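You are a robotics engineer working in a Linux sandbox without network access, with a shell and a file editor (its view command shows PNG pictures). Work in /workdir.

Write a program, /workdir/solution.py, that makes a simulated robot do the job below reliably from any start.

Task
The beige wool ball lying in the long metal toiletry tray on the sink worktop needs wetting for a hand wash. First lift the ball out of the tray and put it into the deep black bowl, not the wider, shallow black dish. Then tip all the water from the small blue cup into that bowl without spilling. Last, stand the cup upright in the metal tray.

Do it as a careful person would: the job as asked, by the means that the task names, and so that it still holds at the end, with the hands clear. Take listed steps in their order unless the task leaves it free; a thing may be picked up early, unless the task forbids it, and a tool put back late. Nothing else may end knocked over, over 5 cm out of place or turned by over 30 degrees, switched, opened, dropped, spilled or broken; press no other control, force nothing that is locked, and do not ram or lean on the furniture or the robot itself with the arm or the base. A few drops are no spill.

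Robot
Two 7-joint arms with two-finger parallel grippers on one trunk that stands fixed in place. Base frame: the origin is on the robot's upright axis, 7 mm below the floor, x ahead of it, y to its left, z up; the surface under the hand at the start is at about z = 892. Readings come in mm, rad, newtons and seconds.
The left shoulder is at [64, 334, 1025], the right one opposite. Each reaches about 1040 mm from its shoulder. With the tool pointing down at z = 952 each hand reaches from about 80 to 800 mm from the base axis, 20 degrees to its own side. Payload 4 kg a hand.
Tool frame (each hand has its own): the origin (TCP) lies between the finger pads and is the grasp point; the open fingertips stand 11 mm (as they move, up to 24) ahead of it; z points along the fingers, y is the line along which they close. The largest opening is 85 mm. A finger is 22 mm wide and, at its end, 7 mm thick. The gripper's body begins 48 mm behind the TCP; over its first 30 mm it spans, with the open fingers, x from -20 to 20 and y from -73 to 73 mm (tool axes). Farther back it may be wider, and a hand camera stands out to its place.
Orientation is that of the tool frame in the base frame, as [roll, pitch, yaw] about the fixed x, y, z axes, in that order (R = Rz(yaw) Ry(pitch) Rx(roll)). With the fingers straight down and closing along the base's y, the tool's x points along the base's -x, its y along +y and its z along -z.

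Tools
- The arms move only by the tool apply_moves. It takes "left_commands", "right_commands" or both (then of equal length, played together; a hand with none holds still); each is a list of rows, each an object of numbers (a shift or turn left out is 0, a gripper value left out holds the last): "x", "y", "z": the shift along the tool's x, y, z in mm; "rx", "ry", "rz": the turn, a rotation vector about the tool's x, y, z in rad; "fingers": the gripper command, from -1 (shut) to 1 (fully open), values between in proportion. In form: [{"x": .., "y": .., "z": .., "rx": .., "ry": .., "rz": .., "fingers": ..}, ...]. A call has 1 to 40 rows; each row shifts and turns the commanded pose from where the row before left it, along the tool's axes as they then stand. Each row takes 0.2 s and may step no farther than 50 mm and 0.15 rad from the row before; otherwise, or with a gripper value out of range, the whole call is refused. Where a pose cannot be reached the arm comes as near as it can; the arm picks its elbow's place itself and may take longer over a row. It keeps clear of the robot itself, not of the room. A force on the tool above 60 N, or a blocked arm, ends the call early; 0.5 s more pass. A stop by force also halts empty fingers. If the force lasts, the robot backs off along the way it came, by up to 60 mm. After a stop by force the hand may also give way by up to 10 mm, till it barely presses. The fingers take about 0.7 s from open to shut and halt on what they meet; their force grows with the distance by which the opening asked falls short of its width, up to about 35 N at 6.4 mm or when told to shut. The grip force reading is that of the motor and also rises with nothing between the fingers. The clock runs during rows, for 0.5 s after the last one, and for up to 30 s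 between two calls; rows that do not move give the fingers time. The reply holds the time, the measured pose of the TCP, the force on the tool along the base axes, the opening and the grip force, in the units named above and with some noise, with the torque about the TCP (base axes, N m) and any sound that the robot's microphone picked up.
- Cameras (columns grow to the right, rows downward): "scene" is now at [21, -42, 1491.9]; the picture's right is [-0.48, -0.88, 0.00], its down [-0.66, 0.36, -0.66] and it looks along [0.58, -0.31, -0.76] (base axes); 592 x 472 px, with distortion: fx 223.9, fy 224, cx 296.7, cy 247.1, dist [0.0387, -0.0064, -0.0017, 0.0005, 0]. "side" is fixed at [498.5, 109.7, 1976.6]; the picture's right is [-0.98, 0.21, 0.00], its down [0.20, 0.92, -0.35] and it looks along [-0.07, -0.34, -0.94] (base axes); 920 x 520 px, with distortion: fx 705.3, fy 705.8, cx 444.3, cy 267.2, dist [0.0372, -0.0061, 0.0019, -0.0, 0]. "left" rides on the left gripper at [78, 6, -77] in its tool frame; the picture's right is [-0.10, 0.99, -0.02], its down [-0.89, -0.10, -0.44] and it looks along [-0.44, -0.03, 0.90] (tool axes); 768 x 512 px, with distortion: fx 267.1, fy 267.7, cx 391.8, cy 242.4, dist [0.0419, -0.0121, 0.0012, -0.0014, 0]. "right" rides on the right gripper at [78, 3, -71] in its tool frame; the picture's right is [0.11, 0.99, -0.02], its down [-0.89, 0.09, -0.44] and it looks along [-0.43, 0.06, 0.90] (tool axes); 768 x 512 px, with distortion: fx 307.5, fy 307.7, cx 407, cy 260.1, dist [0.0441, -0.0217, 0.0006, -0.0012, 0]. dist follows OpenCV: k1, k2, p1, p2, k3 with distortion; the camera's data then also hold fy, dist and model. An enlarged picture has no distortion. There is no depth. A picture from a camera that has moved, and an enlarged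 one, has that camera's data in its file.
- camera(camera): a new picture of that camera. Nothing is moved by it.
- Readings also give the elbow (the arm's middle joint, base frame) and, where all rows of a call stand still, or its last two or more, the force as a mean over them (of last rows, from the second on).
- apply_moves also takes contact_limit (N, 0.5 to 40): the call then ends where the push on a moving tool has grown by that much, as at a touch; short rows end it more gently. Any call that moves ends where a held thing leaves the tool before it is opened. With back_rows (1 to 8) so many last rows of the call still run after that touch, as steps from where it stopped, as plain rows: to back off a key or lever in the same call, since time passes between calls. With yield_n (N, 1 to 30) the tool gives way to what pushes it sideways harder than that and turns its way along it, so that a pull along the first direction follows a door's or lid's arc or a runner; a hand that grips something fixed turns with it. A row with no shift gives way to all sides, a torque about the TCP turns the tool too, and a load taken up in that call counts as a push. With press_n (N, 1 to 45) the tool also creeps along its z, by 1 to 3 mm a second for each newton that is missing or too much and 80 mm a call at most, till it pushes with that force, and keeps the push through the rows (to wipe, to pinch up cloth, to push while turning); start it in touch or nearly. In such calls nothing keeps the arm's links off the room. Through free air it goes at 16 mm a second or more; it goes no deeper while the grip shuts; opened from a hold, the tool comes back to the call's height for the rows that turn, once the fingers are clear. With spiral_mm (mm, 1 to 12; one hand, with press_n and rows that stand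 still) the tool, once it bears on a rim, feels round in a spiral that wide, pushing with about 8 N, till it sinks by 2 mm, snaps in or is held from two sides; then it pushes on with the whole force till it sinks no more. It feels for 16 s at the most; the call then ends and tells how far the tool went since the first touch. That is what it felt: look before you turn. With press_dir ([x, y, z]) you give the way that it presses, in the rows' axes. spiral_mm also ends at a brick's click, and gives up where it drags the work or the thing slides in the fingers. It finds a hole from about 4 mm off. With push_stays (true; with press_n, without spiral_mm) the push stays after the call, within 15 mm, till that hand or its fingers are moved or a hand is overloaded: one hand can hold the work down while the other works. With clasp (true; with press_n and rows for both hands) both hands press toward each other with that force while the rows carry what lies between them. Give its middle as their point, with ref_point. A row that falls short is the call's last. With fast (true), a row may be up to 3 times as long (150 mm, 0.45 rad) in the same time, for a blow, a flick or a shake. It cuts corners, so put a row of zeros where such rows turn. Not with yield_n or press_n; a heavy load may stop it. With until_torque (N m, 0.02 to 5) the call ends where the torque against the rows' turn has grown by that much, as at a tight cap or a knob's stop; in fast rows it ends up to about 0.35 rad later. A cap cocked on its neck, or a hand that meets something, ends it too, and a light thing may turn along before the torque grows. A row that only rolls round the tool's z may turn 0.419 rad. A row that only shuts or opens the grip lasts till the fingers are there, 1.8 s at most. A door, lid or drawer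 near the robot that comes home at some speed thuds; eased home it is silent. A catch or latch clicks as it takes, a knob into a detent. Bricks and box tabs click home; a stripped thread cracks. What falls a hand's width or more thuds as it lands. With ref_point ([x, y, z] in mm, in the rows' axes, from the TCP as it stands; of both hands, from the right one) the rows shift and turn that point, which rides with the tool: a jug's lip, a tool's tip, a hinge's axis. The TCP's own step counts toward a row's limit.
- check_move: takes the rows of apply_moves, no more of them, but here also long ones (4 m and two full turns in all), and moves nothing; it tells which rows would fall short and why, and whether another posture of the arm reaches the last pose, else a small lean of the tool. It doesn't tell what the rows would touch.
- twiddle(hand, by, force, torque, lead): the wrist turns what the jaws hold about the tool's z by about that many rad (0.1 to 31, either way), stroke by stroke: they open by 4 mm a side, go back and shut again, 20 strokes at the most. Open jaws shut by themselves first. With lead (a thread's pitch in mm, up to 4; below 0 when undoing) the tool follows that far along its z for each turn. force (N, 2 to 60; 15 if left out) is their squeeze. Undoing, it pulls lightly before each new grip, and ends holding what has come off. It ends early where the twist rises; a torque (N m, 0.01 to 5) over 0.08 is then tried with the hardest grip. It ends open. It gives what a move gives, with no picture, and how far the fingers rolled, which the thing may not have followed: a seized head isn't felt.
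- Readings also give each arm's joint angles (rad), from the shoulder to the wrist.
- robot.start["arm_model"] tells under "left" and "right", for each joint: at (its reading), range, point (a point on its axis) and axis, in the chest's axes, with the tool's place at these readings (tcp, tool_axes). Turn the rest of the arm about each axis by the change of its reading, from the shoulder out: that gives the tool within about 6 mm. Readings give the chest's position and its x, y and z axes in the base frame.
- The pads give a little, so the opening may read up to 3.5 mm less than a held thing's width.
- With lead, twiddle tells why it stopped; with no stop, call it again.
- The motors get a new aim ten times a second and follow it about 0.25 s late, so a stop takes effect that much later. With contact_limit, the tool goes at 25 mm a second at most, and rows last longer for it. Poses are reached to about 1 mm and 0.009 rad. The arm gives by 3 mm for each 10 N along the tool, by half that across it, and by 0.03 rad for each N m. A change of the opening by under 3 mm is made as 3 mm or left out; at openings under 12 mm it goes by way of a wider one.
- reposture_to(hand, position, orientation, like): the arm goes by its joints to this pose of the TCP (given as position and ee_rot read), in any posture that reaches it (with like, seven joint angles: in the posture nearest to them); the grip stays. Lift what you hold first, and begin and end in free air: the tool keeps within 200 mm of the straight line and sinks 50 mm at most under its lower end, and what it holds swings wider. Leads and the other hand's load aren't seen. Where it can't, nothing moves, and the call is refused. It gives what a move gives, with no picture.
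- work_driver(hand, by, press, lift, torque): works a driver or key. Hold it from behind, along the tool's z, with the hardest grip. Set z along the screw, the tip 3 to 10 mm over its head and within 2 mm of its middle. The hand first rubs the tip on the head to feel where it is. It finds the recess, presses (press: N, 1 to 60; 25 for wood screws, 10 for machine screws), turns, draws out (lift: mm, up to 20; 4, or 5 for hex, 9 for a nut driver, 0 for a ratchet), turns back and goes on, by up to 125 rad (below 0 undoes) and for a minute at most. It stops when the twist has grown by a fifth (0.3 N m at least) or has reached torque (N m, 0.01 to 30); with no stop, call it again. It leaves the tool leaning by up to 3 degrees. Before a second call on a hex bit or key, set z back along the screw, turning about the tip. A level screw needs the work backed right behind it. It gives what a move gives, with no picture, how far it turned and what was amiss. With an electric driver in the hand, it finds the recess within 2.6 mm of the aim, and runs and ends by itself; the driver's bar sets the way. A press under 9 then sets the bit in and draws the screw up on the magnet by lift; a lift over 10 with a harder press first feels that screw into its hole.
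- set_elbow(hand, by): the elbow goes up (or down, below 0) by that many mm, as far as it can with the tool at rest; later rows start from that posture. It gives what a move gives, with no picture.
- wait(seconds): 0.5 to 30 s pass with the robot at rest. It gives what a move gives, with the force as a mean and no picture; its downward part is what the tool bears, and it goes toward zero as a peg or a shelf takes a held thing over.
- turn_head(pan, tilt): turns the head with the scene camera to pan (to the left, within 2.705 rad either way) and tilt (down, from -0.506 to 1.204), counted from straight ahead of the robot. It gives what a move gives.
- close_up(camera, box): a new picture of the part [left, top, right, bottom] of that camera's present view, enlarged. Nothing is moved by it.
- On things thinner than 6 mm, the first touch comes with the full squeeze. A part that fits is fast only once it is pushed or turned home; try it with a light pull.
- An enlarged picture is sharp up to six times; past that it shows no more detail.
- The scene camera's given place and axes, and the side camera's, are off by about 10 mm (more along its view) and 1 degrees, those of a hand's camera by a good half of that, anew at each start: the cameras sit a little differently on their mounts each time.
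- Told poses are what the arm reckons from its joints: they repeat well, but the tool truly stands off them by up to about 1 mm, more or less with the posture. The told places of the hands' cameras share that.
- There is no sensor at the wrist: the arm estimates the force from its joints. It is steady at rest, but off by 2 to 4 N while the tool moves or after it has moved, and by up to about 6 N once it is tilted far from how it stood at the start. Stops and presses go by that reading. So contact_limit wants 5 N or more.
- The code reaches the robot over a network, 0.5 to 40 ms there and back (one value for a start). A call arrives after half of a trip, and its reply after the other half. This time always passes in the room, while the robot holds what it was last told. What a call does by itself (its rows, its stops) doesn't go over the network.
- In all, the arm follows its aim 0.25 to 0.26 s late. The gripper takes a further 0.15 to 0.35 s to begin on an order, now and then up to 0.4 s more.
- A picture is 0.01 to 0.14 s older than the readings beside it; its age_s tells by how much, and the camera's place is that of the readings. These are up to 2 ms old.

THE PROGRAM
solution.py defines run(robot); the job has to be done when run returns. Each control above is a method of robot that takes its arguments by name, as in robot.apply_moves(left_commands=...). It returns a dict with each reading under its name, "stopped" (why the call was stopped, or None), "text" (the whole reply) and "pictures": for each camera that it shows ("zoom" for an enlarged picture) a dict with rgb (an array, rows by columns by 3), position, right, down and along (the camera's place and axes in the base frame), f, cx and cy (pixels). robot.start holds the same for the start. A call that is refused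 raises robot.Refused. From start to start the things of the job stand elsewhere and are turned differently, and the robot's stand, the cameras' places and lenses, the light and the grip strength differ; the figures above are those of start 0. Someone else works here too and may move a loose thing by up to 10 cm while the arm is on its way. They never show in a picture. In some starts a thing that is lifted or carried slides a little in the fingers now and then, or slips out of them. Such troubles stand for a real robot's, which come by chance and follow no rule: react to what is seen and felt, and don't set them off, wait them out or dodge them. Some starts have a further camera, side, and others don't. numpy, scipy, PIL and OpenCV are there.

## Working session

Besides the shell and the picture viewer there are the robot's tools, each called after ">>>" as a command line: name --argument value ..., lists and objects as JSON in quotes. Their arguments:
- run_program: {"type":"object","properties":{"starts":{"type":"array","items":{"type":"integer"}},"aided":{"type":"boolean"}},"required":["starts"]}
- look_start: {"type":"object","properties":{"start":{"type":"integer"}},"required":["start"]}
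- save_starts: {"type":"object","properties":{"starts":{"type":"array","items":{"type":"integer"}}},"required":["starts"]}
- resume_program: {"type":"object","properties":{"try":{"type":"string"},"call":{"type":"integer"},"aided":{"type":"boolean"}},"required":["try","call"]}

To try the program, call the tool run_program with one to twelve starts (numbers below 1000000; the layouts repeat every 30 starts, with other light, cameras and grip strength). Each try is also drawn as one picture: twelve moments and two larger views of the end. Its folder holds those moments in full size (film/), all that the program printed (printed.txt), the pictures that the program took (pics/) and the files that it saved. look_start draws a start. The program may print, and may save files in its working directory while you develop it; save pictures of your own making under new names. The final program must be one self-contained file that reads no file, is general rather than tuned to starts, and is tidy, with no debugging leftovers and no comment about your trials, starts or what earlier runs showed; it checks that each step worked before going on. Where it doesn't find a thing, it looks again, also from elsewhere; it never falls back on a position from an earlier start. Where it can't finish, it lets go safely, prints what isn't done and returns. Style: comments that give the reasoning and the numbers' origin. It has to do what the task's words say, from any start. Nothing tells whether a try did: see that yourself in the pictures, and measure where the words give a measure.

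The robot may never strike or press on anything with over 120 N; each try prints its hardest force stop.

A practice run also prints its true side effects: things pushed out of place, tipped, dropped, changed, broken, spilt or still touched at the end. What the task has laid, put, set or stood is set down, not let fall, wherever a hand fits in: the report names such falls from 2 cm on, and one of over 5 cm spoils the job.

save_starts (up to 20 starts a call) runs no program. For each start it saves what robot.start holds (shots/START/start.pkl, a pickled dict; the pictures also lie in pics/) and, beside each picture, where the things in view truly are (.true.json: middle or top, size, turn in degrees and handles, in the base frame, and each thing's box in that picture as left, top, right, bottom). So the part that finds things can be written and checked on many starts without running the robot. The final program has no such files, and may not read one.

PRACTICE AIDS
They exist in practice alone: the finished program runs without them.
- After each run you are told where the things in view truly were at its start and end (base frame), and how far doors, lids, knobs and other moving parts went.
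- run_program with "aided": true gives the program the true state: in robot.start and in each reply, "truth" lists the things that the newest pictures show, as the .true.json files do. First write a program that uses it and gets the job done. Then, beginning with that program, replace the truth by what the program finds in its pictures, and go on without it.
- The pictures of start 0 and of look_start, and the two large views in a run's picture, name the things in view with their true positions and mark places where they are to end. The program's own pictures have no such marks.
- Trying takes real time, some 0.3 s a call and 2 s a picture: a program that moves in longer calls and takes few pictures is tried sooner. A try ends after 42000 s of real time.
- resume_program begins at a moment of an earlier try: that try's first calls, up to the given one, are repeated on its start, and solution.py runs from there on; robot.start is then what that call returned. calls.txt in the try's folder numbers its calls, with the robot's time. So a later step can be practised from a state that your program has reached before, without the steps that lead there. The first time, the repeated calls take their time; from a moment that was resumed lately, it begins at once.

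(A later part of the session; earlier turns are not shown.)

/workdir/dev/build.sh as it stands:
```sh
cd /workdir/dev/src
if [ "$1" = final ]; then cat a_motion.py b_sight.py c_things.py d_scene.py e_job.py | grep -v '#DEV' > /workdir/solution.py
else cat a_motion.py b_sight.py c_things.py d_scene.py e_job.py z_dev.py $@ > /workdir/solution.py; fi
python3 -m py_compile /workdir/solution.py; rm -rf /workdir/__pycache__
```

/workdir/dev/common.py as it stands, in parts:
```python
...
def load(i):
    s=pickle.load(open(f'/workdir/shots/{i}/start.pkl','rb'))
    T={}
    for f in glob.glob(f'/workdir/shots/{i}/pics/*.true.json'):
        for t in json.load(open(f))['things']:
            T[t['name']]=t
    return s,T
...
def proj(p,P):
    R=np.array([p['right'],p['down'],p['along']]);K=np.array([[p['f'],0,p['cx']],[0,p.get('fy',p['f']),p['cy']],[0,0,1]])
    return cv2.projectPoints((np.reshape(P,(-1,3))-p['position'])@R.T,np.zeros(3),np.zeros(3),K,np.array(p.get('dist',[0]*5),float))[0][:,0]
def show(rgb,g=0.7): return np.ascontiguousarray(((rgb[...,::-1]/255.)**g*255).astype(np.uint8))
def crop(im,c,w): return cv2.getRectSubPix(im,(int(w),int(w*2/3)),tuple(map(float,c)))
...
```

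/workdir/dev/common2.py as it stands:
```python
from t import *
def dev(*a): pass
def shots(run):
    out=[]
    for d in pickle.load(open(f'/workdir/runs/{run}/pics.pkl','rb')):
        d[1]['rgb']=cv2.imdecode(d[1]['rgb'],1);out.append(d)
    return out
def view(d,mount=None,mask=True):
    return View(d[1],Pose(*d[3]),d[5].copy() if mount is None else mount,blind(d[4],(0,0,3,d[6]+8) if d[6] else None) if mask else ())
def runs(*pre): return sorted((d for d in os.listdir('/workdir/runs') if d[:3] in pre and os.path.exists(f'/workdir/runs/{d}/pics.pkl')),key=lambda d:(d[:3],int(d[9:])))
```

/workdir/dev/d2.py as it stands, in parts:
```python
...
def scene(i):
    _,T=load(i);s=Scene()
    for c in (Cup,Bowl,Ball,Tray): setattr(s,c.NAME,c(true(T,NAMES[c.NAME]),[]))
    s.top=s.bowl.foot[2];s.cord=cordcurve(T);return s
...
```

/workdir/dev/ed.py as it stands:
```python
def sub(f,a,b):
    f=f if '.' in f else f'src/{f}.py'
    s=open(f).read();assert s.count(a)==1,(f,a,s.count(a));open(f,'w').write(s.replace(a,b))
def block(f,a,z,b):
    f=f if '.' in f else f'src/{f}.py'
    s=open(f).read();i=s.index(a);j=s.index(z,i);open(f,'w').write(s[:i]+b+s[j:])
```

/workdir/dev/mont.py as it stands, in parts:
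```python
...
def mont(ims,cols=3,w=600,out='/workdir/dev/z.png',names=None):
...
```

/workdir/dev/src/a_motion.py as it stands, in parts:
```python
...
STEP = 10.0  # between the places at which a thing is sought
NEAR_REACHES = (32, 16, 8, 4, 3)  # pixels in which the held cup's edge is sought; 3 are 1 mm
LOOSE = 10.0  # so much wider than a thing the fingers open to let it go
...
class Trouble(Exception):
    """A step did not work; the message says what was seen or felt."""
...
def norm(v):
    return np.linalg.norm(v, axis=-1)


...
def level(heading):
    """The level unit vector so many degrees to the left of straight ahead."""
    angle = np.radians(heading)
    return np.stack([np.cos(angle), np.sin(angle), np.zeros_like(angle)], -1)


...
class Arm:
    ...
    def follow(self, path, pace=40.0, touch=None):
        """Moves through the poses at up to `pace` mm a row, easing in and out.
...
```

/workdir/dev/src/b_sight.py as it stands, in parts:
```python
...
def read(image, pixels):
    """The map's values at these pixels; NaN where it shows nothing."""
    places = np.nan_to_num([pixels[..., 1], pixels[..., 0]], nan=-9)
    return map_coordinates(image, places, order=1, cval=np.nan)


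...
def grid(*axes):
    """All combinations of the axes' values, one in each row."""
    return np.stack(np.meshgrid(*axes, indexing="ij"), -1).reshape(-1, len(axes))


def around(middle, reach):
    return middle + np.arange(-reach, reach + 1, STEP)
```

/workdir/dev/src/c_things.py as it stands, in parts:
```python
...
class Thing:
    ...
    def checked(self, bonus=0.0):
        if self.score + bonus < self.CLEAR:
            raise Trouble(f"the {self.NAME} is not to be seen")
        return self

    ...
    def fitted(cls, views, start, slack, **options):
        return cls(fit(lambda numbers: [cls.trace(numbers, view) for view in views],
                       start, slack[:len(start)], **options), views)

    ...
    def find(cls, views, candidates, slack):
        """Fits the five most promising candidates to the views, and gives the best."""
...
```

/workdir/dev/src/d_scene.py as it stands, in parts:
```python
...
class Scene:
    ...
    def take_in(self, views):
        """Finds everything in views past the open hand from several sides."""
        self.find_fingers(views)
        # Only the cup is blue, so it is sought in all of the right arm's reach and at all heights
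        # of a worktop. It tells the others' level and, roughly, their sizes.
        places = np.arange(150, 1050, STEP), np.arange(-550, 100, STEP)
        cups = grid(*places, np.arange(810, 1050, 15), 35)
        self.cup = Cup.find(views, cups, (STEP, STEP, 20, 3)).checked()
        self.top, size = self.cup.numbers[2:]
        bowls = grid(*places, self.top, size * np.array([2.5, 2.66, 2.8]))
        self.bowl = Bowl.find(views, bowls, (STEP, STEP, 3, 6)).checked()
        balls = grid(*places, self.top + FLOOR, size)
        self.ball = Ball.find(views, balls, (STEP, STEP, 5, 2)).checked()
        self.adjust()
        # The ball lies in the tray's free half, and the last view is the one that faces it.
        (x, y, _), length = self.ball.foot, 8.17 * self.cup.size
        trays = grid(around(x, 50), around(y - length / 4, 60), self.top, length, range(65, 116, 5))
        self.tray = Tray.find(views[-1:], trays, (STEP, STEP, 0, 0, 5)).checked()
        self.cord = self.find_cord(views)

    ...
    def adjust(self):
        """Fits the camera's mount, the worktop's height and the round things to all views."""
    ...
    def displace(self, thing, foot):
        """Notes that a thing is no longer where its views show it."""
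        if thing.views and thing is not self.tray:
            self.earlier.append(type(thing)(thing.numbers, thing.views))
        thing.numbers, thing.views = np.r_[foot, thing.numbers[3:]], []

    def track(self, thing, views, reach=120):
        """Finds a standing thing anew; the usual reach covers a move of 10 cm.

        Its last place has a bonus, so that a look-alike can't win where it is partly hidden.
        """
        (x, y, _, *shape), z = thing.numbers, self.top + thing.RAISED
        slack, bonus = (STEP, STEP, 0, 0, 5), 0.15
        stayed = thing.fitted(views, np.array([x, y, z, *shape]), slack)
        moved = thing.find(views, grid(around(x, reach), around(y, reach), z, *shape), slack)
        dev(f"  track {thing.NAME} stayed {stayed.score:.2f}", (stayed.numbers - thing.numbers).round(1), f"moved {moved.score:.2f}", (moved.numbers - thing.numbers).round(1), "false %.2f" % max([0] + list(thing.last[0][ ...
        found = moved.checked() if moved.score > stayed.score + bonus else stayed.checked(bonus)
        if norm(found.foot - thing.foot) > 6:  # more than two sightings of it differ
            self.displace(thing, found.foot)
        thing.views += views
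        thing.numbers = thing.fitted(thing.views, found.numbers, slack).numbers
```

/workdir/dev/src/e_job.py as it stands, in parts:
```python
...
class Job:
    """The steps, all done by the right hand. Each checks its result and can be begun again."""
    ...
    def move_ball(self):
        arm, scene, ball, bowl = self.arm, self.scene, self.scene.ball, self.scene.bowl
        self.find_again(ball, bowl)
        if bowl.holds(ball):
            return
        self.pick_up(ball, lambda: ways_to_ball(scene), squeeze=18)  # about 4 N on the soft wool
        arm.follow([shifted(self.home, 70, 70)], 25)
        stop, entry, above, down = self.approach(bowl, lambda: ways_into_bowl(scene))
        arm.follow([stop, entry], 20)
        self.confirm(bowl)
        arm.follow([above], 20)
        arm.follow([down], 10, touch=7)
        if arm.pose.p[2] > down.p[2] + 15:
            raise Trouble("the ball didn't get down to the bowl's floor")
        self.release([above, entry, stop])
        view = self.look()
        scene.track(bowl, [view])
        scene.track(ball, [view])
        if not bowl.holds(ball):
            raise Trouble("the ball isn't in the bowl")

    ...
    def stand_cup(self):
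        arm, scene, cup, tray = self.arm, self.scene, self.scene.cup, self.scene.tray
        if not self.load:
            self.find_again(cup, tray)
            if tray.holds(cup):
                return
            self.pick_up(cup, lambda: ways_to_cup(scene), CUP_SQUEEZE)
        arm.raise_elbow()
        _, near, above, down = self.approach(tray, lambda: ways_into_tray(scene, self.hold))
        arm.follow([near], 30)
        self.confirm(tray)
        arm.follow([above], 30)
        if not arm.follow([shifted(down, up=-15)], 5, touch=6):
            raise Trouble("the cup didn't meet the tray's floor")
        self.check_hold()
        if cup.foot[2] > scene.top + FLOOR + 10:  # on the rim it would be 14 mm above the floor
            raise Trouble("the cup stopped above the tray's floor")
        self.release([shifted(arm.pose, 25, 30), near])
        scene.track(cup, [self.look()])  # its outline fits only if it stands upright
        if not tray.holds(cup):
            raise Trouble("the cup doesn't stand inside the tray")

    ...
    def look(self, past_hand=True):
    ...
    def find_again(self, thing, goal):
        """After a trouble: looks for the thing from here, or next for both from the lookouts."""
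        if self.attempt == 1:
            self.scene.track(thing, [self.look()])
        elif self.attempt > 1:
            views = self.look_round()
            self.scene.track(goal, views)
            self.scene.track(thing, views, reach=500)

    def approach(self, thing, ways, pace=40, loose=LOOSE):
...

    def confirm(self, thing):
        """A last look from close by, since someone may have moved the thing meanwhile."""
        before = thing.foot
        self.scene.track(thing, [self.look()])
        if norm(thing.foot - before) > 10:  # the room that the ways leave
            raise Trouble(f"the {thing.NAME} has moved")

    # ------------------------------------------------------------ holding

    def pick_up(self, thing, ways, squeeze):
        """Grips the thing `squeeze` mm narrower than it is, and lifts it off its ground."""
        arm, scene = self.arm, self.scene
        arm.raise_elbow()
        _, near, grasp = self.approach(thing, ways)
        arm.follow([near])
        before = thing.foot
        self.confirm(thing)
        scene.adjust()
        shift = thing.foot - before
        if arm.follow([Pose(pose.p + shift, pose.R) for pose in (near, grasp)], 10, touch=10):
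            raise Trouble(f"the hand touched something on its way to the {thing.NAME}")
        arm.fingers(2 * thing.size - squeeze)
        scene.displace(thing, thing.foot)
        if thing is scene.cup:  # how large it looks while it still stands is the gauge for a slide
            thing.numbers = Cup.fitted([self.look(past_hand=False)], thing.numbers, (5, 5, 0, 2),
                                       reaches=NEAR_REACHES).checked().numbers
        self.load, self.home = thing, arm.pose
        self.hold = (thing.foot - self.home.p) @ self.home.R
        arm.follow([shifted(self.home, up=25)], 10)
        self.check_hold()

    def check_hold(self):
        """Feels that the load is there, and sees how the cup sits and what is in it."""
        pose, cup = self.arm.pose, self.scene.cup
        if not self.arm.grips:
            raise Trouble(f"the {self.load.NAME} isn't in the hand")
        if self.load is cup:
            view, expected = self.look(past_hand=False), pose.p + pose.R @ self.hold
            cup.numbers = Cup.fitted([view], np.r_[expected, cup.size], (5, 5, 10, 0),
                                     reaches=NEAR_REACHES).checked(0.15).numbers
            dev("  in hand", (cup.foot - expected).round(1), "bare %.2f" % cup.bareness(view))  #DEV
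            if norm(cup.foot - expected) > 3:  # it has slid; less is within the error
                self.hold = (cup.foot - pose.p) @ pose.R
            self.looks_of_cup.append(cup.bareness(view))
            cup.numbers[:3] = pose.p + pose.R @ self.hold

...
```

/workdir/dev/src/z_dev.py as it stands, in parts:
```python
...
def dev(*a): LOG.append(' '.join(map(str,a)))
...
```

View /workdir/dev/z.png

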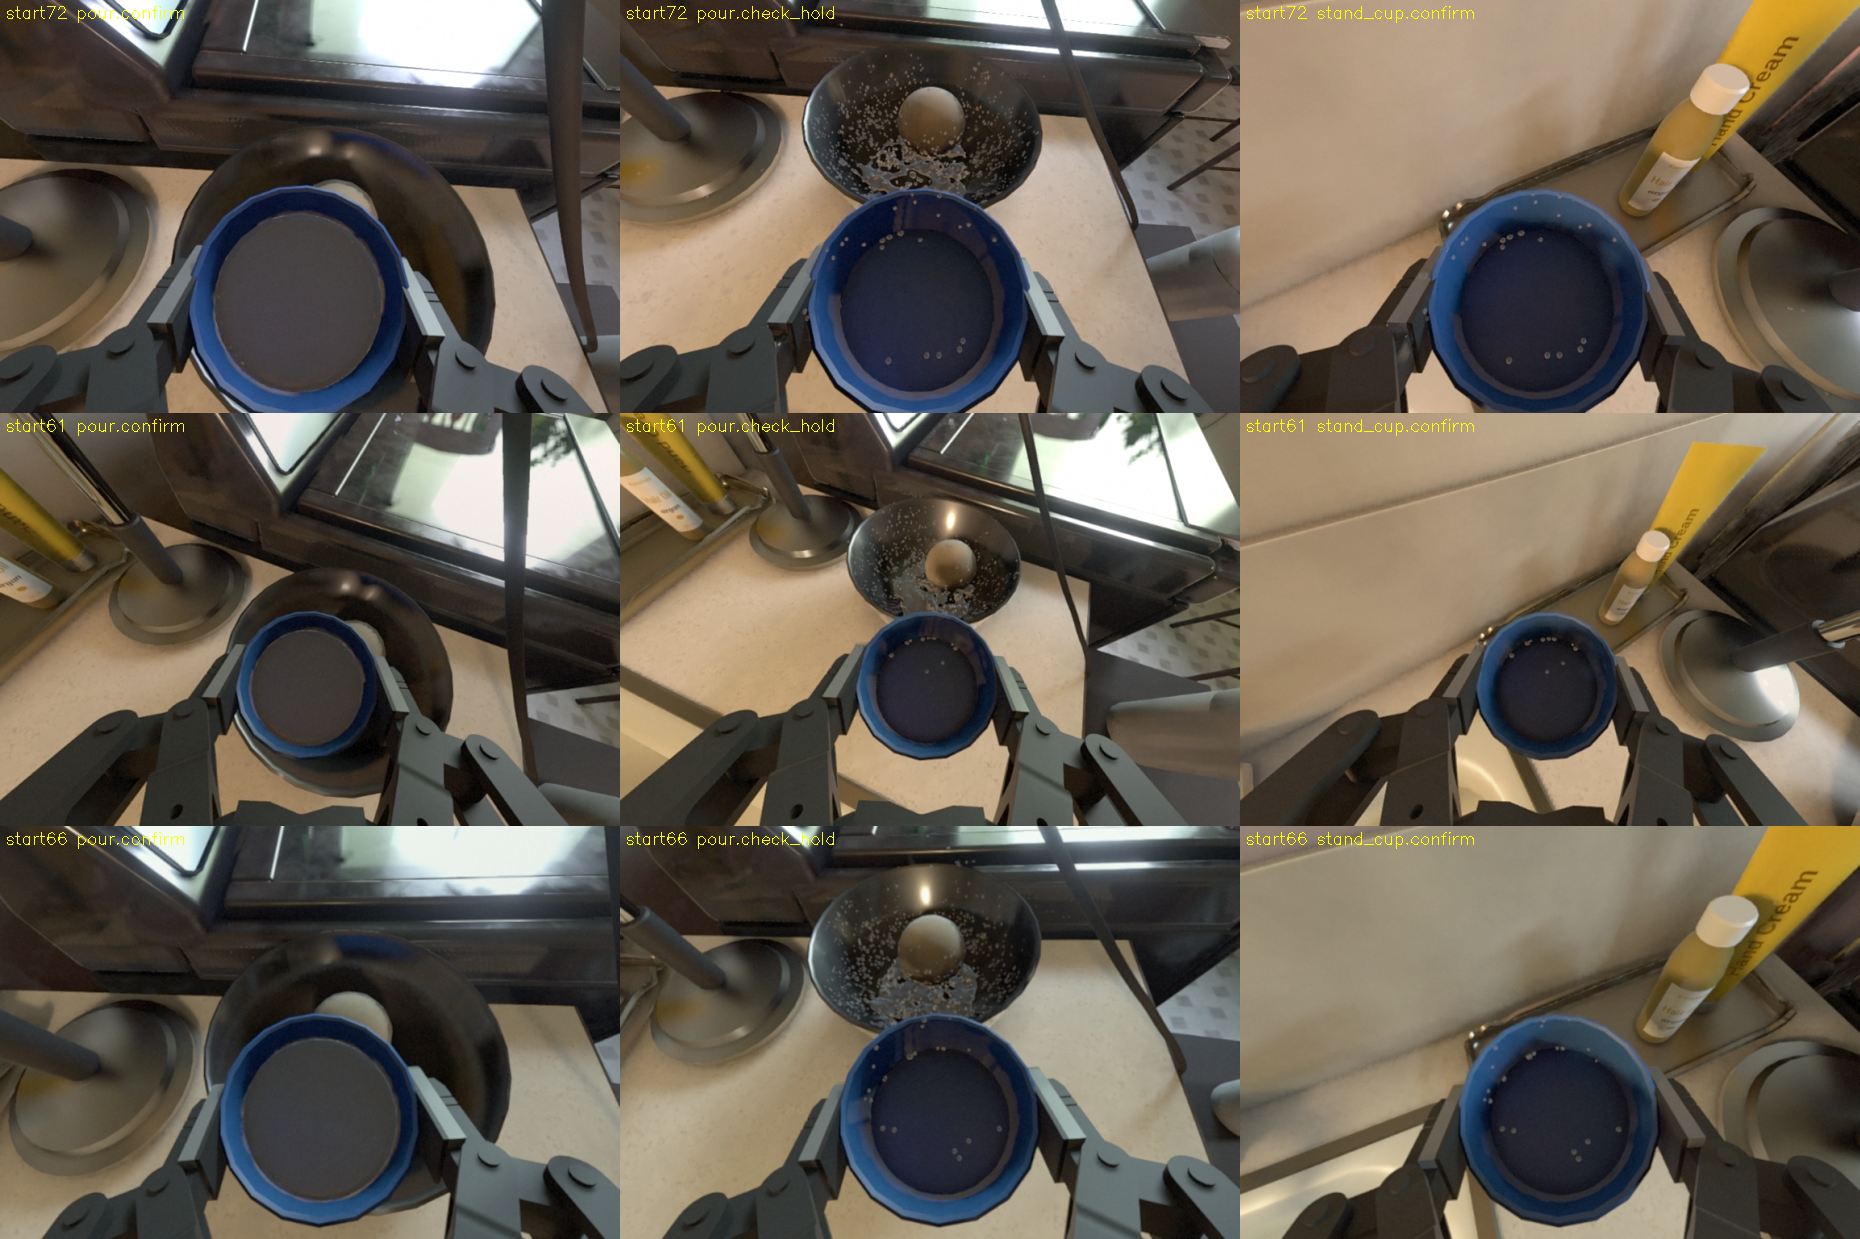

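>>> resume_program --try "031_start72" --call 66 --aided true

```text
start 72: the program ran to its end; ended at 123 s after 0 calls; force stops 0; side effects: detergent cup is still touched; picture: runs/032_start72/film.png
truly, at the start (base frame, mm): wool dryer ball middle [840.0, -195.0, 985.0], turned 103.0 degrees; black bowl middle [452.0, -407.0, 990.0], turned -64.0 degrees; detergent cup middle [281.0, -203.0, 961.0], turned -50.0 degrees; silver tray middle [850.0, -292.0, 955.0], turned -179.0 degrees; hair dryer stand middle [693.0, -380.0, 1241.0], turned -179.0 degrees; hair dryer cord middle [344.0, -388.0, 971.0]; hair drawer middle [445.0, -316.0, 809.0], slid to 0.0 (shut 0.0, open 388.0); hair oil bottle middle [842.0, -323.0, 1023.0], turned -109.0 degrees; hand cream tube middle [858.0, -385.0, 1051.0], turned -124.0 degrees; washing machine power button middle [653.0, -751.0, 1095.0], slid to -0.0 (shut 0.0, open 4.0)
truly, at the end (base frame, mm): wool dryer ball middle [446.0, -442.0, 986.0], turned 54.0 degrees; black bowl middle [452.0, -407.0, 990.0], turned -64.0 degrees; detergent cup middle [281.0, -203.0, 995.0], turned -50.0 degrees; silver tray middle [850.0, -292.0, 955.0], turned -179.0 degrees; hair dryer cord middle [344.0, -388.0, 971.0]; hair drawer middle [445.0, -316.0, 809.0], slid to 0.0 (shut 0.0, open 388.0)
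truly, parts that move: hair drawer slides from 0 (shut) to 388 (open) mm: 0 at the start, 0 to 0 on the way, 0 at the end; washing machine power button slides from 0 (shut) to 4 (open) mm: -0 at the start, -0 to -0 on the way, -0 at the end; faucet spout turns from -40 (shut) to 40 (open) degrees: 0 at the start, 0 to 0 on the way, 0 at the end; cold tap turns from 0 (shut) to 120 (open) degrees: 0 at the start, 0 to 0 on the way, 0 at the end; hot tap turns from 0 (shut) to 120 (open) degrees: 0 at the start, 0 to 0 on the way, 0 at the end
```

>>> resume_program --try "031_start72" --call 115 --aided true

```text
start 72: the program ran to its end; ended at 197 s after 0 calls; force stops 0; side effects: detergent cup is still touched; something was spilt; picture: runs/033_start72/film.png
truly, at the start (base frame, mm): wool dryer ball middle [840.0, -195.0, 985.0], turned 103.0 degrees; black bowl middle [452.0, -407.0, 990.0], turned -64.0 degrees; detergent cup middle [281.0, -203.0, 961.0], turned -50.0 degrees; silver tray middle [850.0, -292.0, 955.0], turned -179.0 degrees; hair dryer stand middle [693.0, -380.0, 1241.0], turned -179.0 degrees; hair dryer cord middle [344.0, -388.0, 971.0]; hair drawer middle [445.0, -316.0, 809.0], slid to 0.0 (shut 0.0, open 388.0); hair oil bottle middle [842.0, -323.0, 1023.0], turned -109.0 degrees; hand cream tube middle [858.0, -385.0, 1051.0], turned -124.0 degrees; washing machine power button middle [653.0, -751.0, 1095.0], slid to -0.0 (shut 0.0, open 4.0)
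truly, at the end (base frame, mm): wool dryer ball middle [445.0, -442.0, 986.0], turned 54.0 degrees; black bowl middle [452.0, -407.0, 990.0], turned -64.0 degrees; detergent cup middle [281.0, -204.0, 986.0], turned -50.0 degrees; silver tray middle [850.0, -292.0, 955.0], turned -179.0 degrees; hair dryer cord middle [344.0, -388.0, 971.0]; hair drawer middle [445.0, -316.0, 809.0], slid to 0.0 (shut 0.0, open 388.0)
truly, parts that move: hair drawer slides from 0 (shut) to 388 (open) mm: 0 at the start, 0 to 0 on the way, 0 at the end; washing machine power button slides from 0 (shut) to 4 (open) mm: -0 at the start, -0 to -0 on the way, -0 at the end; faucet spout turns from -40 (shut) to 40 (open) degrees: 0 at the start, 0 to 0 on the way, 0 at the end; cold tap turns from 0 (shut) to 120 (open) degrees: 0 at the start, 0 to 0 on the way, 0 at the end; hot tap turns from 0 (shut) to 120 (open) degrees: 0 at the start, 0 to 0 on the way, 0 at the end
```

```bash
cd /workdir/dev && cat > c13.py <<'E'
from common2 import *
ims=[];N=[]
for run in ('031_start72','031_start61','031_start78'):
    D=shots(run);L=[d for d in D if 'find_again.look_round' in d[0]]
    for d in (L[2],L[-4],L[-3]):
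        px=proj(d[1],d[2][BOWL]['centre'])[0]
        ims.append(crop(show(d[1]['rgb']),px,480));N.append(run[4:])
mont(ims,3,620,names=N)
print(D[-1][2][BOWL],D[-1][2][CUP])
E
python3 c13.py
```

```text
{'name': 'black bowl', 'centre': [504.0, -391.0, 1028.0], 'size': [206.0, 196.0, 92.0], 'yaw': -117.0, 'tilt': 0, 'foot_top_z': [982.0, 1075.0]} {'name': 'detergent cup', 'centre': [859.0, -219.0, 1119.0], 'size': [77.0, 74.0, 33.0], 'yaw': 156.0, 'tilt': 1, 'foot_top_z': [1102.0, 1137.0]}
```

View /workdir/dev/z.png

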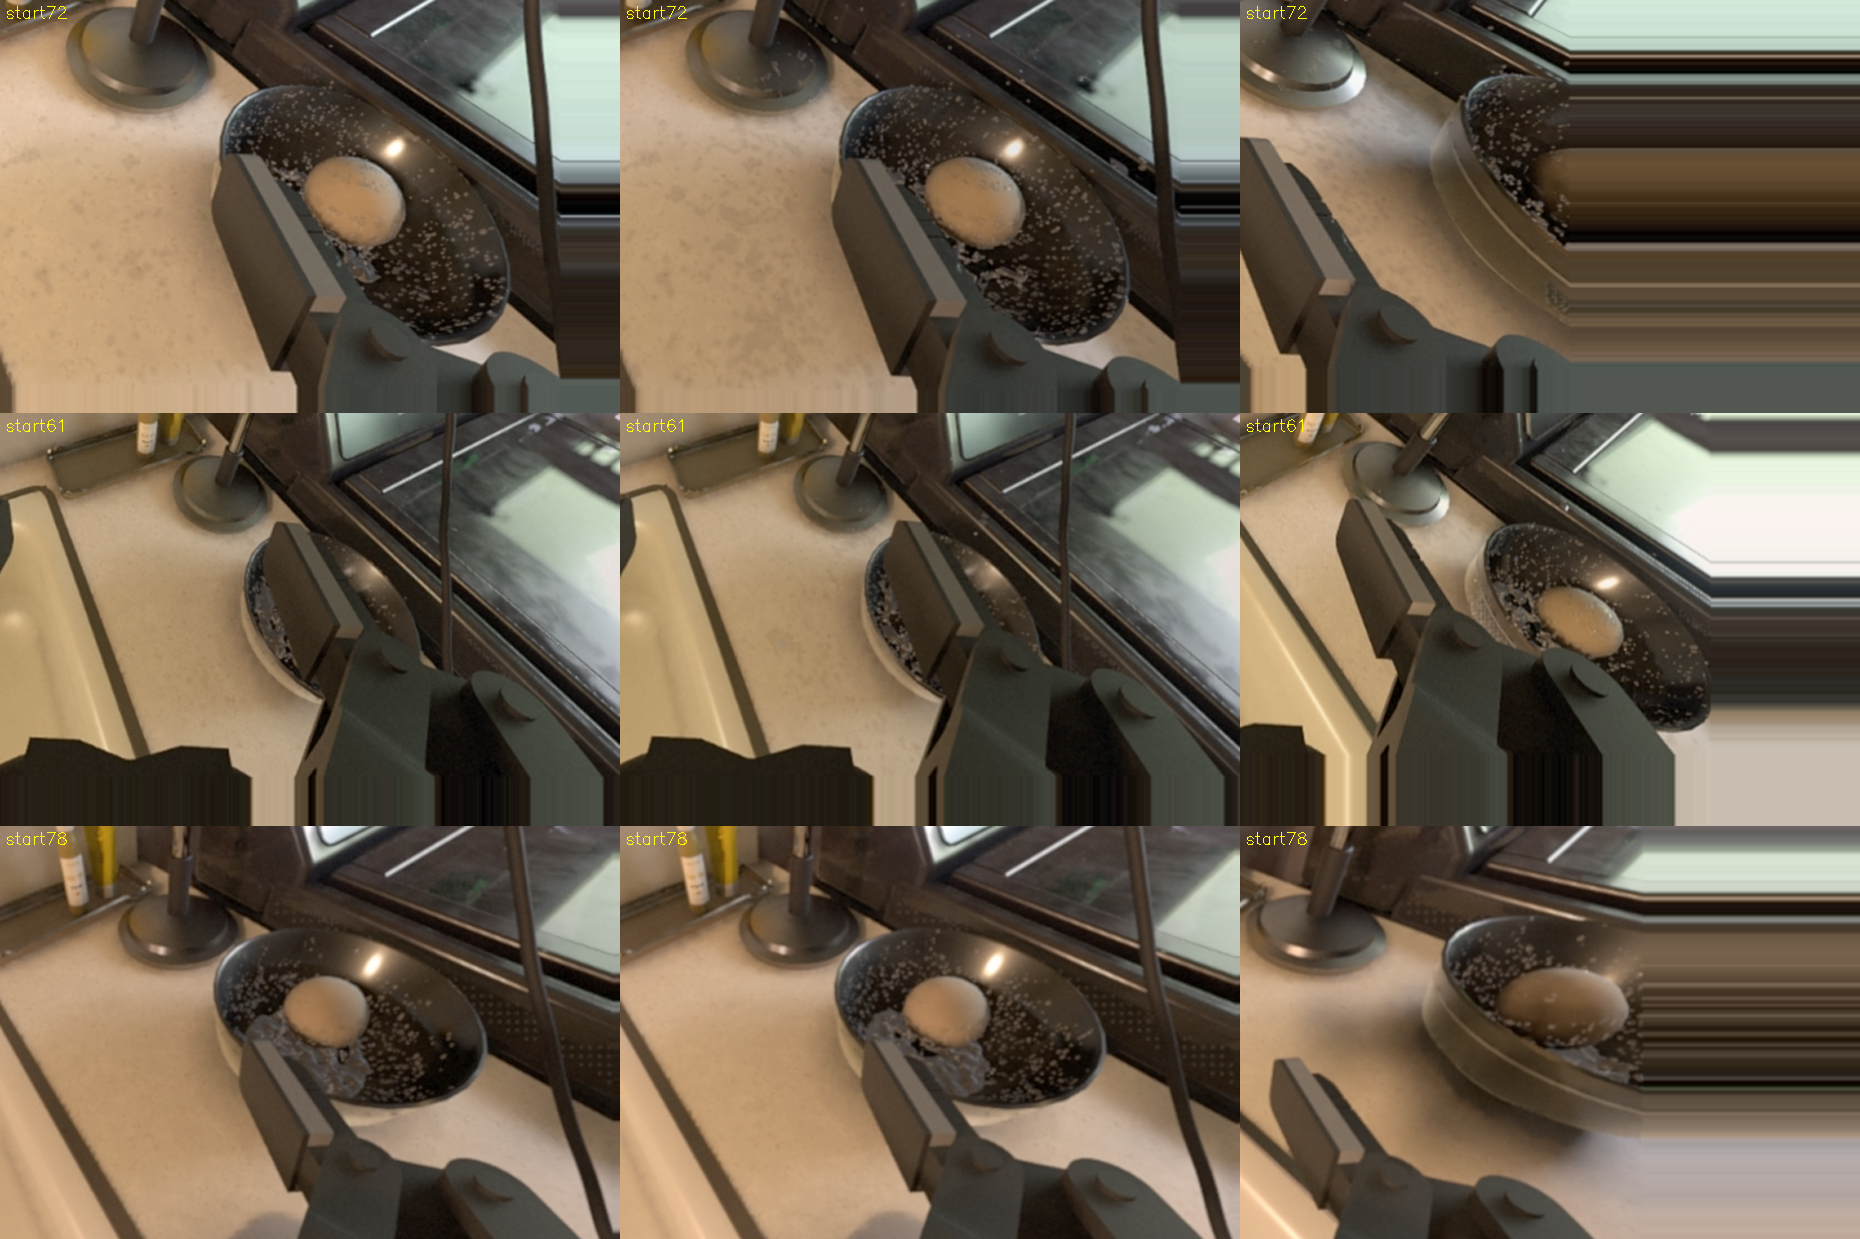

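```bash
cd /workdir/dev && cat > e1.py <<'E'
from ed import *
sub('e_job','''        arm.follow([stop, entry], 20)
        self.confirm(bowl)
''','''        arm.follow([stop, entry], 20)
        self.mind_bowl()
''')
sub('e_job','self.confirm(bowl)','self.mind_bowl()')
sub('e_job','''        arm.follow([near], 30)
        self.confirm(tray)
        arm.follow([above], 30)
''','''        arm.follow([near, above], 30)
''')
sub('e_job','''        self.confirm(thing)
        scene.adjust()
        shift = thing.foot - before
''','''        scene.track(thing, [self.look()])
        scene.adjust()
        shift = thing.foot - before
        if norm(shift) > 15:
            raise Trouble(f"the {thing.NAME} has moved")
''')
block('e_job','    def confirm(self','    # ------------------------------------------------------------ holding','''    def mind_bowl(self):
        """A last look before the hand dips in; its load hides much of the rim, but not a move."""
        bowl = self.scene.bowl
        if norm(self.scene.seek(bowl, [self.look()]).foot - bowl.foot) > 15:
            raise Trouble("the bowl has moved")

''')
s=open('src/d_scene.py').read();i=s.index('    def track(')
open('src/d_scene.py','w').write(s[:i]+'''    def seek(self, thing, views, reach=MOVED):
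        """The best fit of a standing thing: at its last place, unless another is far better."""
        (x, y, _, *shape), z = thing.numbers, self.top + thing.RAISED
        stayed = thing.fitted(views, np.array([x, y, z, *shape]), STANDING)
        moved = thing.find(views, grid(around(x, reach), around(y, reach), z, *shape), STANDING)
        dev(f"  track {thing.NAME} stayed {stayed.score:.2f}", (stayed.numbers - thing.numbers).round(1), f"moved {moved.score:.2f}", (moved.numbers - thing.numbers).round(1), "false %.2f" % max([0] + list(thing.last[0][norm(thing.last[1][:, :2] - stayed.numbers[:2]) > 15])))  #DEV
        return moved.checked() if moved.score > stayed.score + BONUS else stayed

    def track(self, thing, views, reach=MOVED):
        """Finds a standing thing anew, and fits it to all views that show it where it now is."""
        found = self.seek(thing, views, reach).checked(BONUS)
        if norm(found.foot - thing.foot) > 6:  # more than two sightings of it differ
            self.displace(thing, found.foot)
        thing.views += views
        thing.numbers = thing.fitted(thing.views, found.numbers, STANDING).numbers
''')
sub('d_scene','trays, (STEP, STEP, 0, 0, 5))','trays, STANDING)')
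sub('e_job','checked(0.15)','checked(BONUS)')
sub('a_motion','NEAR_REACHES =','''MOVED = 120  # the reach of that search, since someone may move a thing by 10 cm
STANDING = (STEP, STEP, 0, 0, 5)  # the slack in x, y, z, size and heading of a known thing
BONUS = 0.15  # to the score of a thing where it is expected, since it may be partly hidden there
NEAR_REACHES =''')
E
python3 e1.py
cat > src/moved_test.py <<'E'


# Rehearsal of the re-finding: the program's belief about a thing is falsified; the world is not touched.
_approach=Job.approach
RNG=np.random.default_rng(int(time.time()));SEEN=set()
def approach(self,thing,*a,**k):
    key=(thing.NAME,self.load and self.load.NAME)
    if key not in SEEN:
        SEEN.add(key);d=RNG.uniform(70,100)*level(RNG.uniform(0,360))
        if thing.NAME=='ball': d=np.array([-10.,RNG.uniform(30,60),0])
        if thing.NAME=='tray': d=np.array([0,RNG.choice([-60,60.]),0])
        dev('FALSIFY',thing.NAME,d);self.scene.displace(thing,thing.foot+d)
    return _approach(self,thing,*a,**k)
Job.approach=approach
E
bash build.sh moved_test.py
```

```text
(no output)
```

>>> run_program --starts '[60,62,64,67,91,93]' --aided true

```text
start 60: the program ran to its end; ended at 196 s after 121 calls; force stops 0; side effects: none; picture: runs/034_start60/film.png
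truly, at the start (base frame, mm): wool dryer ball middle [801.0, -220.0, 928.0], turned -75.0 degrees; black bowl middle [416.0, -239.0, 933.0], turned 94.0 degrees; detergent cup middle [262.0, -272.0, 907.0], turned 138.0 degrees; silver tray middle [796.0, -310.0, 900.0], turned 178.0 degrees; hair dryer cord middle [325.0, -371.0, 916.0]; hair dryer stand middle [649.0, -382.0, 1166.0], turned 177.0 degrees; hair dryer middle [662.0, -373.0, 1460.0], turned 160.0 degrees
truly, at the end (base frame, mm): wool dryer ball middle [408.0, -267.0, 929.0], turned -150.0 degrees; black bowl middle [416.0, -239.0, 933.0], turned 94.0 degrees; detergent cup middle [797.0, -240.0, 910.0], turned 175.0 degrees; silver tray middle [796.0, -310.0, 900.0], turned 178.0 degrees; faucet spout middle [782.0, 125.0, 990.0], turned to 0.0 degrees (shut -40.0, open 40.0); hair dryer middle [662.0, -373.0, 1460.0], turned 160.0 degrees; hair dryer stand middle [649.0, -382.0, 1166.0], turned 177.0 degrees; cold tap middle [837.0, 68.0, 932.0], turned to 0.0 degrees (shut 0.0, open 120.0); hair oil bottle middle [787.0, -338.0, 970.0], turned -112.0 degrees; hand cream tube middle [798.0, -397.0, 986.0], turned -127.0 degrees; hot tap middle [842.0, 187.0, 932.0], turned to 0.0 degrees (shut 0.0, open 120.0)
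truly, parts that move: faucet spout turns from -40 (shut) to 40 (open) degrees: 0 at the start, 0 to 0 on the way, 0 at the end; cold tap turns from 0 (shut) to 120 (open) degrees: 0 at the start, 0 to 0 on the way, 0 at the end; hot tap turns from 0 (shut) to 120 (open) degrees: 0 at the start, 0 to 0 on the way, 0 at the end; hair drawer slides from 0 (shut) to 360 (open) mm: 0 at the start, 0 to 0 on the way, 0 at the end
Trouble: a move was stopped: stopped in row 2 (right hand): the held thing left the tool; the commanded pose is now the measured one
Trouble: the cup is not to be seen
Trouble: there is no clear way for the arm
The job is done.

start 62: the program ran to its end; ended at 136 s after 80 calls; force stops 0; side effects: none; picture: runs/034_start62/film.png
truly, at the start (base frame, mm): wool dryer ball middle [905.0, -157.0, 990.0], turned -88.0 degrees; black bowl middle [594.0, -202.0, 995.0], turned -179.0 degrees; detergent cup middle [417.0, -111.0, 967.0], turned 97.0 degrees; silver tray middle [916.0, -234.0, 960.0], turned -179.0 degrees; hair dryer cord middle [418.0, -327.0, 977.0]; hair drawer middle [518.0, -256.0, 816.0], slid to 0.0 (shut 0.0, open 384.0); hair dryer stand middle [764.0, -320.0, 1244.0], turned -179.0 degrees
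truly, at the end (base frame, mm): wool dryer ball middle [589.0, -233.0, 991.0], turned -126.0 degrees; black bowl middle [594.0, -202.0, 995.0], turned -179.0 degrees; detergent cup middle [918.0, -162.0, 971.0], turned 119.0 degrees; silver tray middle [916.0, -234.0, 960.0], turned -179.0 degrees; hair dryer stand middle [764.0, -320.0, 1244.0], turned -179.0 degrees; hair dryer cord middle [418.0, -327.0, 977.0]; hair oil bottle middle [909.0, -265.0, 1025.0], turned -109.0 degrees; hair drawer middle [518.0, -256.0, 816.0], slid to 0.0 (shut 0.0, open 384.0); faucet spout middle [876.0, 229.0, 1056.0], turned to 0.0 degrees (shut -40.0, open 40.0); hand cream tube middle [924.0, -326.0, 1044.0], turned -124.0 degrees
truly, parts that move: hair drawer slides from 0 (shut) to 384 (open) mm: 0 at the start, 0 to 0 on the way, 0 at the end; faucet spout turns from -40 (shut) to 40 (open) degrees: 0 at the start, 0 to 0 on the way, 0 at the end; cold tap turns from 0 (shut) to 120 (open) degrees: 0 at the start, 0 to 0 on the way, 0 at the end; hot tap turns from 0 (shut) to 120 (open) degrees: 0 at the start, 0 to 0 on the way, 0 at the end
The job is done.

start 64: the program ran to its end; ended at 190 s after 119 calls; force stops 0; side effects: none; picture: runs/034_start64/film.png
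truly, at the start (base frame, mm): wool dryer ball middle [775.0, -270.0, 920.0], turned 62.0 degrees; black bowl middle [452.0, -274.0, 925.0], turned 82.0 degrees; detergent cup middle [298.0, -203.0, 899.0], turned 6.0 degrees; silver tray middle [779.0, -338.0, 892.0], turned 177.0 degrees; hair dryer cord middle [311.0, -396.0, 908.0]; hair dryer switch middle [607.0, -409.0, 1450.0], slid to 0.0 (shut 0.0, open 23.0); hair dryer stand middle [632.0, -410.0, 1156.0], turned 177.0 degrees; hair dryer middle [645.0, -401.0, 1446.0], turned 159.0 degrees
truly, at the end (base frame, mm): wool dryer ball middle [441.0, -302.0, 921.0], turned -1.0 degrees; black bowl middle [452.0, -274.0, 925.0], turned 82.0 degrees; detergent cup middle [784.0, -271.0, 903.0], turned 34.0 degrees; silver tray middle [779.0, -338.0, 892.0], turned 177.0 degrees; faucet spout middle [769.0, 90.0, 981.0], turned to 0.0 degrees (shut -40.0, open 40.0); cold tap middle [823.0, 34.0, 924.0], turned to 0.0 degrees (shut 0.0, open 120.0); hair dryer middle [645.0, -401.0, 1446.0], turned 159.0 degrees; hair dryer stand middle [632.0, -410.0, 1156.0], turned 177.0 degrees; hair dryer switch middle [607.0, -409.0, 1450.0], slid to 0.0 (shut 0.0, open 23.0); hair oil bottle middle [770.0, -366.0, 958.0], turned -113.0 degrees; hot tap middle [829.0, 151.0, 924.0], turned to 0.0 degrees (shut 0.0, open 120.0)
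truly, parts that move: hair dryer switch slides from 0 (shut) to 23 (open) mm: 0 at the start, 0 to 0 on the way, 0 at the end; faucet spout turns from -40 (shut) to 40 (open) degrees: 0 at the start, 0 to 0 on the way, 0 at the end; cold tap turns from 0 (shut) to 120 (open) degrees: 0 at the start, 0 to 0 on the way, 0 at the end; hot tap turns from 0 (shut) to 120 (open) degrees: 0 at the start, 0 to 0 on the way, 0 at the end; hair drawer slides from 0 (shut) to 356 (open) mm: 0 at the start, 0 to 0 on the way, 0 at the end
Trouble: there is no clear way for the arm
Trouble: there is no clear way for the arm
The job is done.

start 67: the program ran to its end; ended at 148 s after 84 calls; force stops 0; side effects: none; picture: runs/034_start67/film.png
truly, at the start (base frame, mm): wool dryer ball middle [818.0, -127.0, 895.0], turned 109.0 degrees; black bowl middle [533.0, -211.0, 899.0], turned -174.0 degrees; detergent cup middle [321.0, -217.0, 873.0], turned 18.0 degrees; silver tray middle [832.0, -219.0, 867.0], turned -174.0 degrees; hair dryer cord middle [382.0, -338.0, 882.0]; hair dryer stand middle [698.0, -305.0, 1127.0], turned -175.0 degrees; hair dryer middle [708.0, -294.0, 1414.0], turned 168.0 degrees
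truly, at the end (base frame, mm): wool dryer ball middle [529.0, -228.0, 896.0], turned 28.0 degrees; black bowl middle [533.0, -211.0, 899.0], turned -174.0 degrees; detergent cup middle [824.0, -151.0, 877.0], turned 78.0 degrees; silver tray middle [832.0, -219.0, 867.0], turned -174.0 degrees; hair dryer middle [708.0, -294.0, 1414.0], turned 168.0 degrees; hair dryer stand middle [698.0, -305.0, 1127.0], turned -175.0 degrees; hair oil bottle middle [828.0, -248.0, 930.0], turned -104.0 degrees; faucet spout middle [757.0, 204.0, 955.0], turned to 0.0 degrees (shut -40.0, open 40.0); hand cream tube middle [847.0, -303.0, 951.0], turned -119.0 degrees; cold tap middle [818.0, 157.0, 898.0], turned to 0.0 degrees (shut 0.0, open 120.0)
truly, parts that move: faucet spout turns from -40 (shut) to 40 (open) degrees: 0 at the start, 0 to 0 on the way, 0 at the end; cold tap turns from 0 (shut) to 120 (open) degrees: 0 at the start, 0 to 0 on the way, 0 at the end; hot tap turns from 0 (shut) to 120 (open) degrees: 0 at the start, 0 to 0 on the way, 0 at the end; hair drawer slides from 0 (shut) to 352 (open) mm: 0 at the start, 0 to 0 on the way, 0 at the end; washing machine power button slides from 0 (shut) to 4 (open) mm: -0 at the start, -0 to -0 on the way, -0 at the end
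Trouble: the cup is not to be seen
The job is done.

start 91: the program ran to its end; ended at 127 s after 80 calls; force stops 0; side effects: none; picture: runs/034_start91/film.png
truly, at the start (base frame, mm): wool dryer ball middle [813.0, -235.0, 907.0], turned 124.0 degrees; black bowl middle [443.0, -380.0, 912.0], turned -114.0 degrees; detergent cup middle [291.0, -191.0, 886.0], turned -20.0 degrees; silver tray middle [804.0, -325.0, 879.0], turned 178.0 degrees; hair dryer cord middle [338.0, -379.0, 895.0]; hair dryer switch middle [635.0, -392.0, 1439.0], slid to 0.0 (shut 0.0, open 23.0); hair dryer stand middle [660.0, -394.0, 1144.0], turned 177.0 degrees; faucet spout middle [797.0, 109.0, 969.0], turned to 0.0 degrees (shut -40.0, open 40.0); hair dryer middle [672.0, -385.0, 1435.0], turned 159.0 degrees; washing machine power button middle [599.0, -732.0, 1009.0], slid to -0.0 (shut 0.0, open 4.0)
truly, at the end (base frame, mm): wool dryer ball middle [428.0, -401.0, 908.0], turned 64.0 degrees; black bowl middle [443.0, -379.0, 912.0], turned -113.0 degrees; detergent cup middle [807.0, -256.0, 890.0], turned 10.0 degrees; silver tray middle [804.0, -325.0, 879.0], turned 178.0 degrees; faucet spout middle [797.0, 109.0, 969.0], turned to 0.0 degrees (shut -40.0, open 40.0); hair dryer middle [672.0, -385.0, 1435.0], turned 159.0 degrees; hair dryer switch middle [635.0, -392.0, 1439.0], slid to 0.0 (shut 0.0, open 23.0); hair dryer stand middle [660.0, -394.0, 1144.0], turned 177.0 degrees; cold tap middle [851.0, 52.0, 911.0], turned to 0.0 degrees (shut 0.0, open 120.0); hair oil bottle middle [795.0, -353.0, 940.0], turned -112.0 degrees
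truly, parts that move: hair dryer switch slides from 0 (shut) to 23 (open) mm: 0 at the start, 0 to 0 on the way, 0 at the end; faucet spout turns from -40 (shut) to 40 (open) degrees: 0 at the start, 0 to 0 on the way, 0 at the end; washing machine power button slides from 0 (shut) to 4 (open) mm: -0 at the start, -0 to -0 on the way, -0 at the end; cold tap turns from 0 (shut) to 120 (open) degrees: 0 at the start, 0 to 0 on the way, 0 at the end; hot tap turns from 0 (shut) to 120 (open) degrees: 0 at the start, 0 to 0 on the way, 0 at the end; hair drawer slides from 0 (shut) to 357 (open) mm: 0 at the start, 0 to 0 on the way, 0 at the end
The job is done.

start 93: the program ran to its end; ended at 142 s after 80 calls; force stops 0; side effects: none; picture: runs/034_start93/film.png
truly, at the start (base frame, mm): wool dryer ball middle [899.0, -170.0, 988.0], turned 29.0 degrees; black bowl middle [539.0, -401.0, 993.0], turned 171.0 degrees; detergent cup middle [553.0, -196.0, 965.0], turned -2.0 degrees; silver tray middle [901.0, -246.0, 958.0], turned -175.0 degrees; hair dryer cord middle [412.0, -377.0, 975.0]; hair drawer middle [506.0, -298.0, 814.0], slid to 0.0 (shut 0.0, open 384.0); hair dryer stand middle [757.0, -343.0, 1242.0], turned -175.0 degrees
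truly, at the end (base frame, mm): wool dryer ball middle [537.0, -424.0, 990.0], turned -11.0 degrees; black bowl middle [539.0, -401.0, 993.0], turned 171.0 degrees; detergent cup middle [895.0, -174.0, 969.0], turned 28.0 degrees; silver tray middle [902.0, -246.0, 958.0], turned -175.0 degrees; hair dryer stand middle [757.0, -343.0, 1242.0], turned -175.0 degrees; faucet spout middle [826.0, 212.0, 1054.0], turned to 0.0 degrees (shut -40.0, open 40.0); hair oil bottle middle [896.0, -277.0, 1027.0], turned -105.0 degrees; hair dryer cord middle [412.0, -377.0, 975.0]; cold tap middle [892.0, 160.0, 992.0], turned to 0.0 degrees (shut 0.0, open 120.0); hand cream tube middle [916.0, -337.0, 1055.0], turned -120.0 degrees
truly, parts that move: hair drawer slides from 0 (shut) to 384 (open) mm: 0 at the start, 0 to 0 on the way, 0 at the end; faucet spout turns from -40 (shut) to 40 (open) degrees: 0 at the start, 0 to 0 on the way, 0 at the end; cold tap turns from 0 (shut) to 120 (open) degrees: 0 at the start, 0 to 0 on the way, 0 at the end; hot tap turns from 0 (shut) to 120 (open) degrees: 0 at the start, 0 to 0 on the way, 0 at the end; washing machine power button slides from 0 (shut) to 4 (open) mm: -0 at the start, -0 to -0 on the way, -0 at the end
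The job is done.
```

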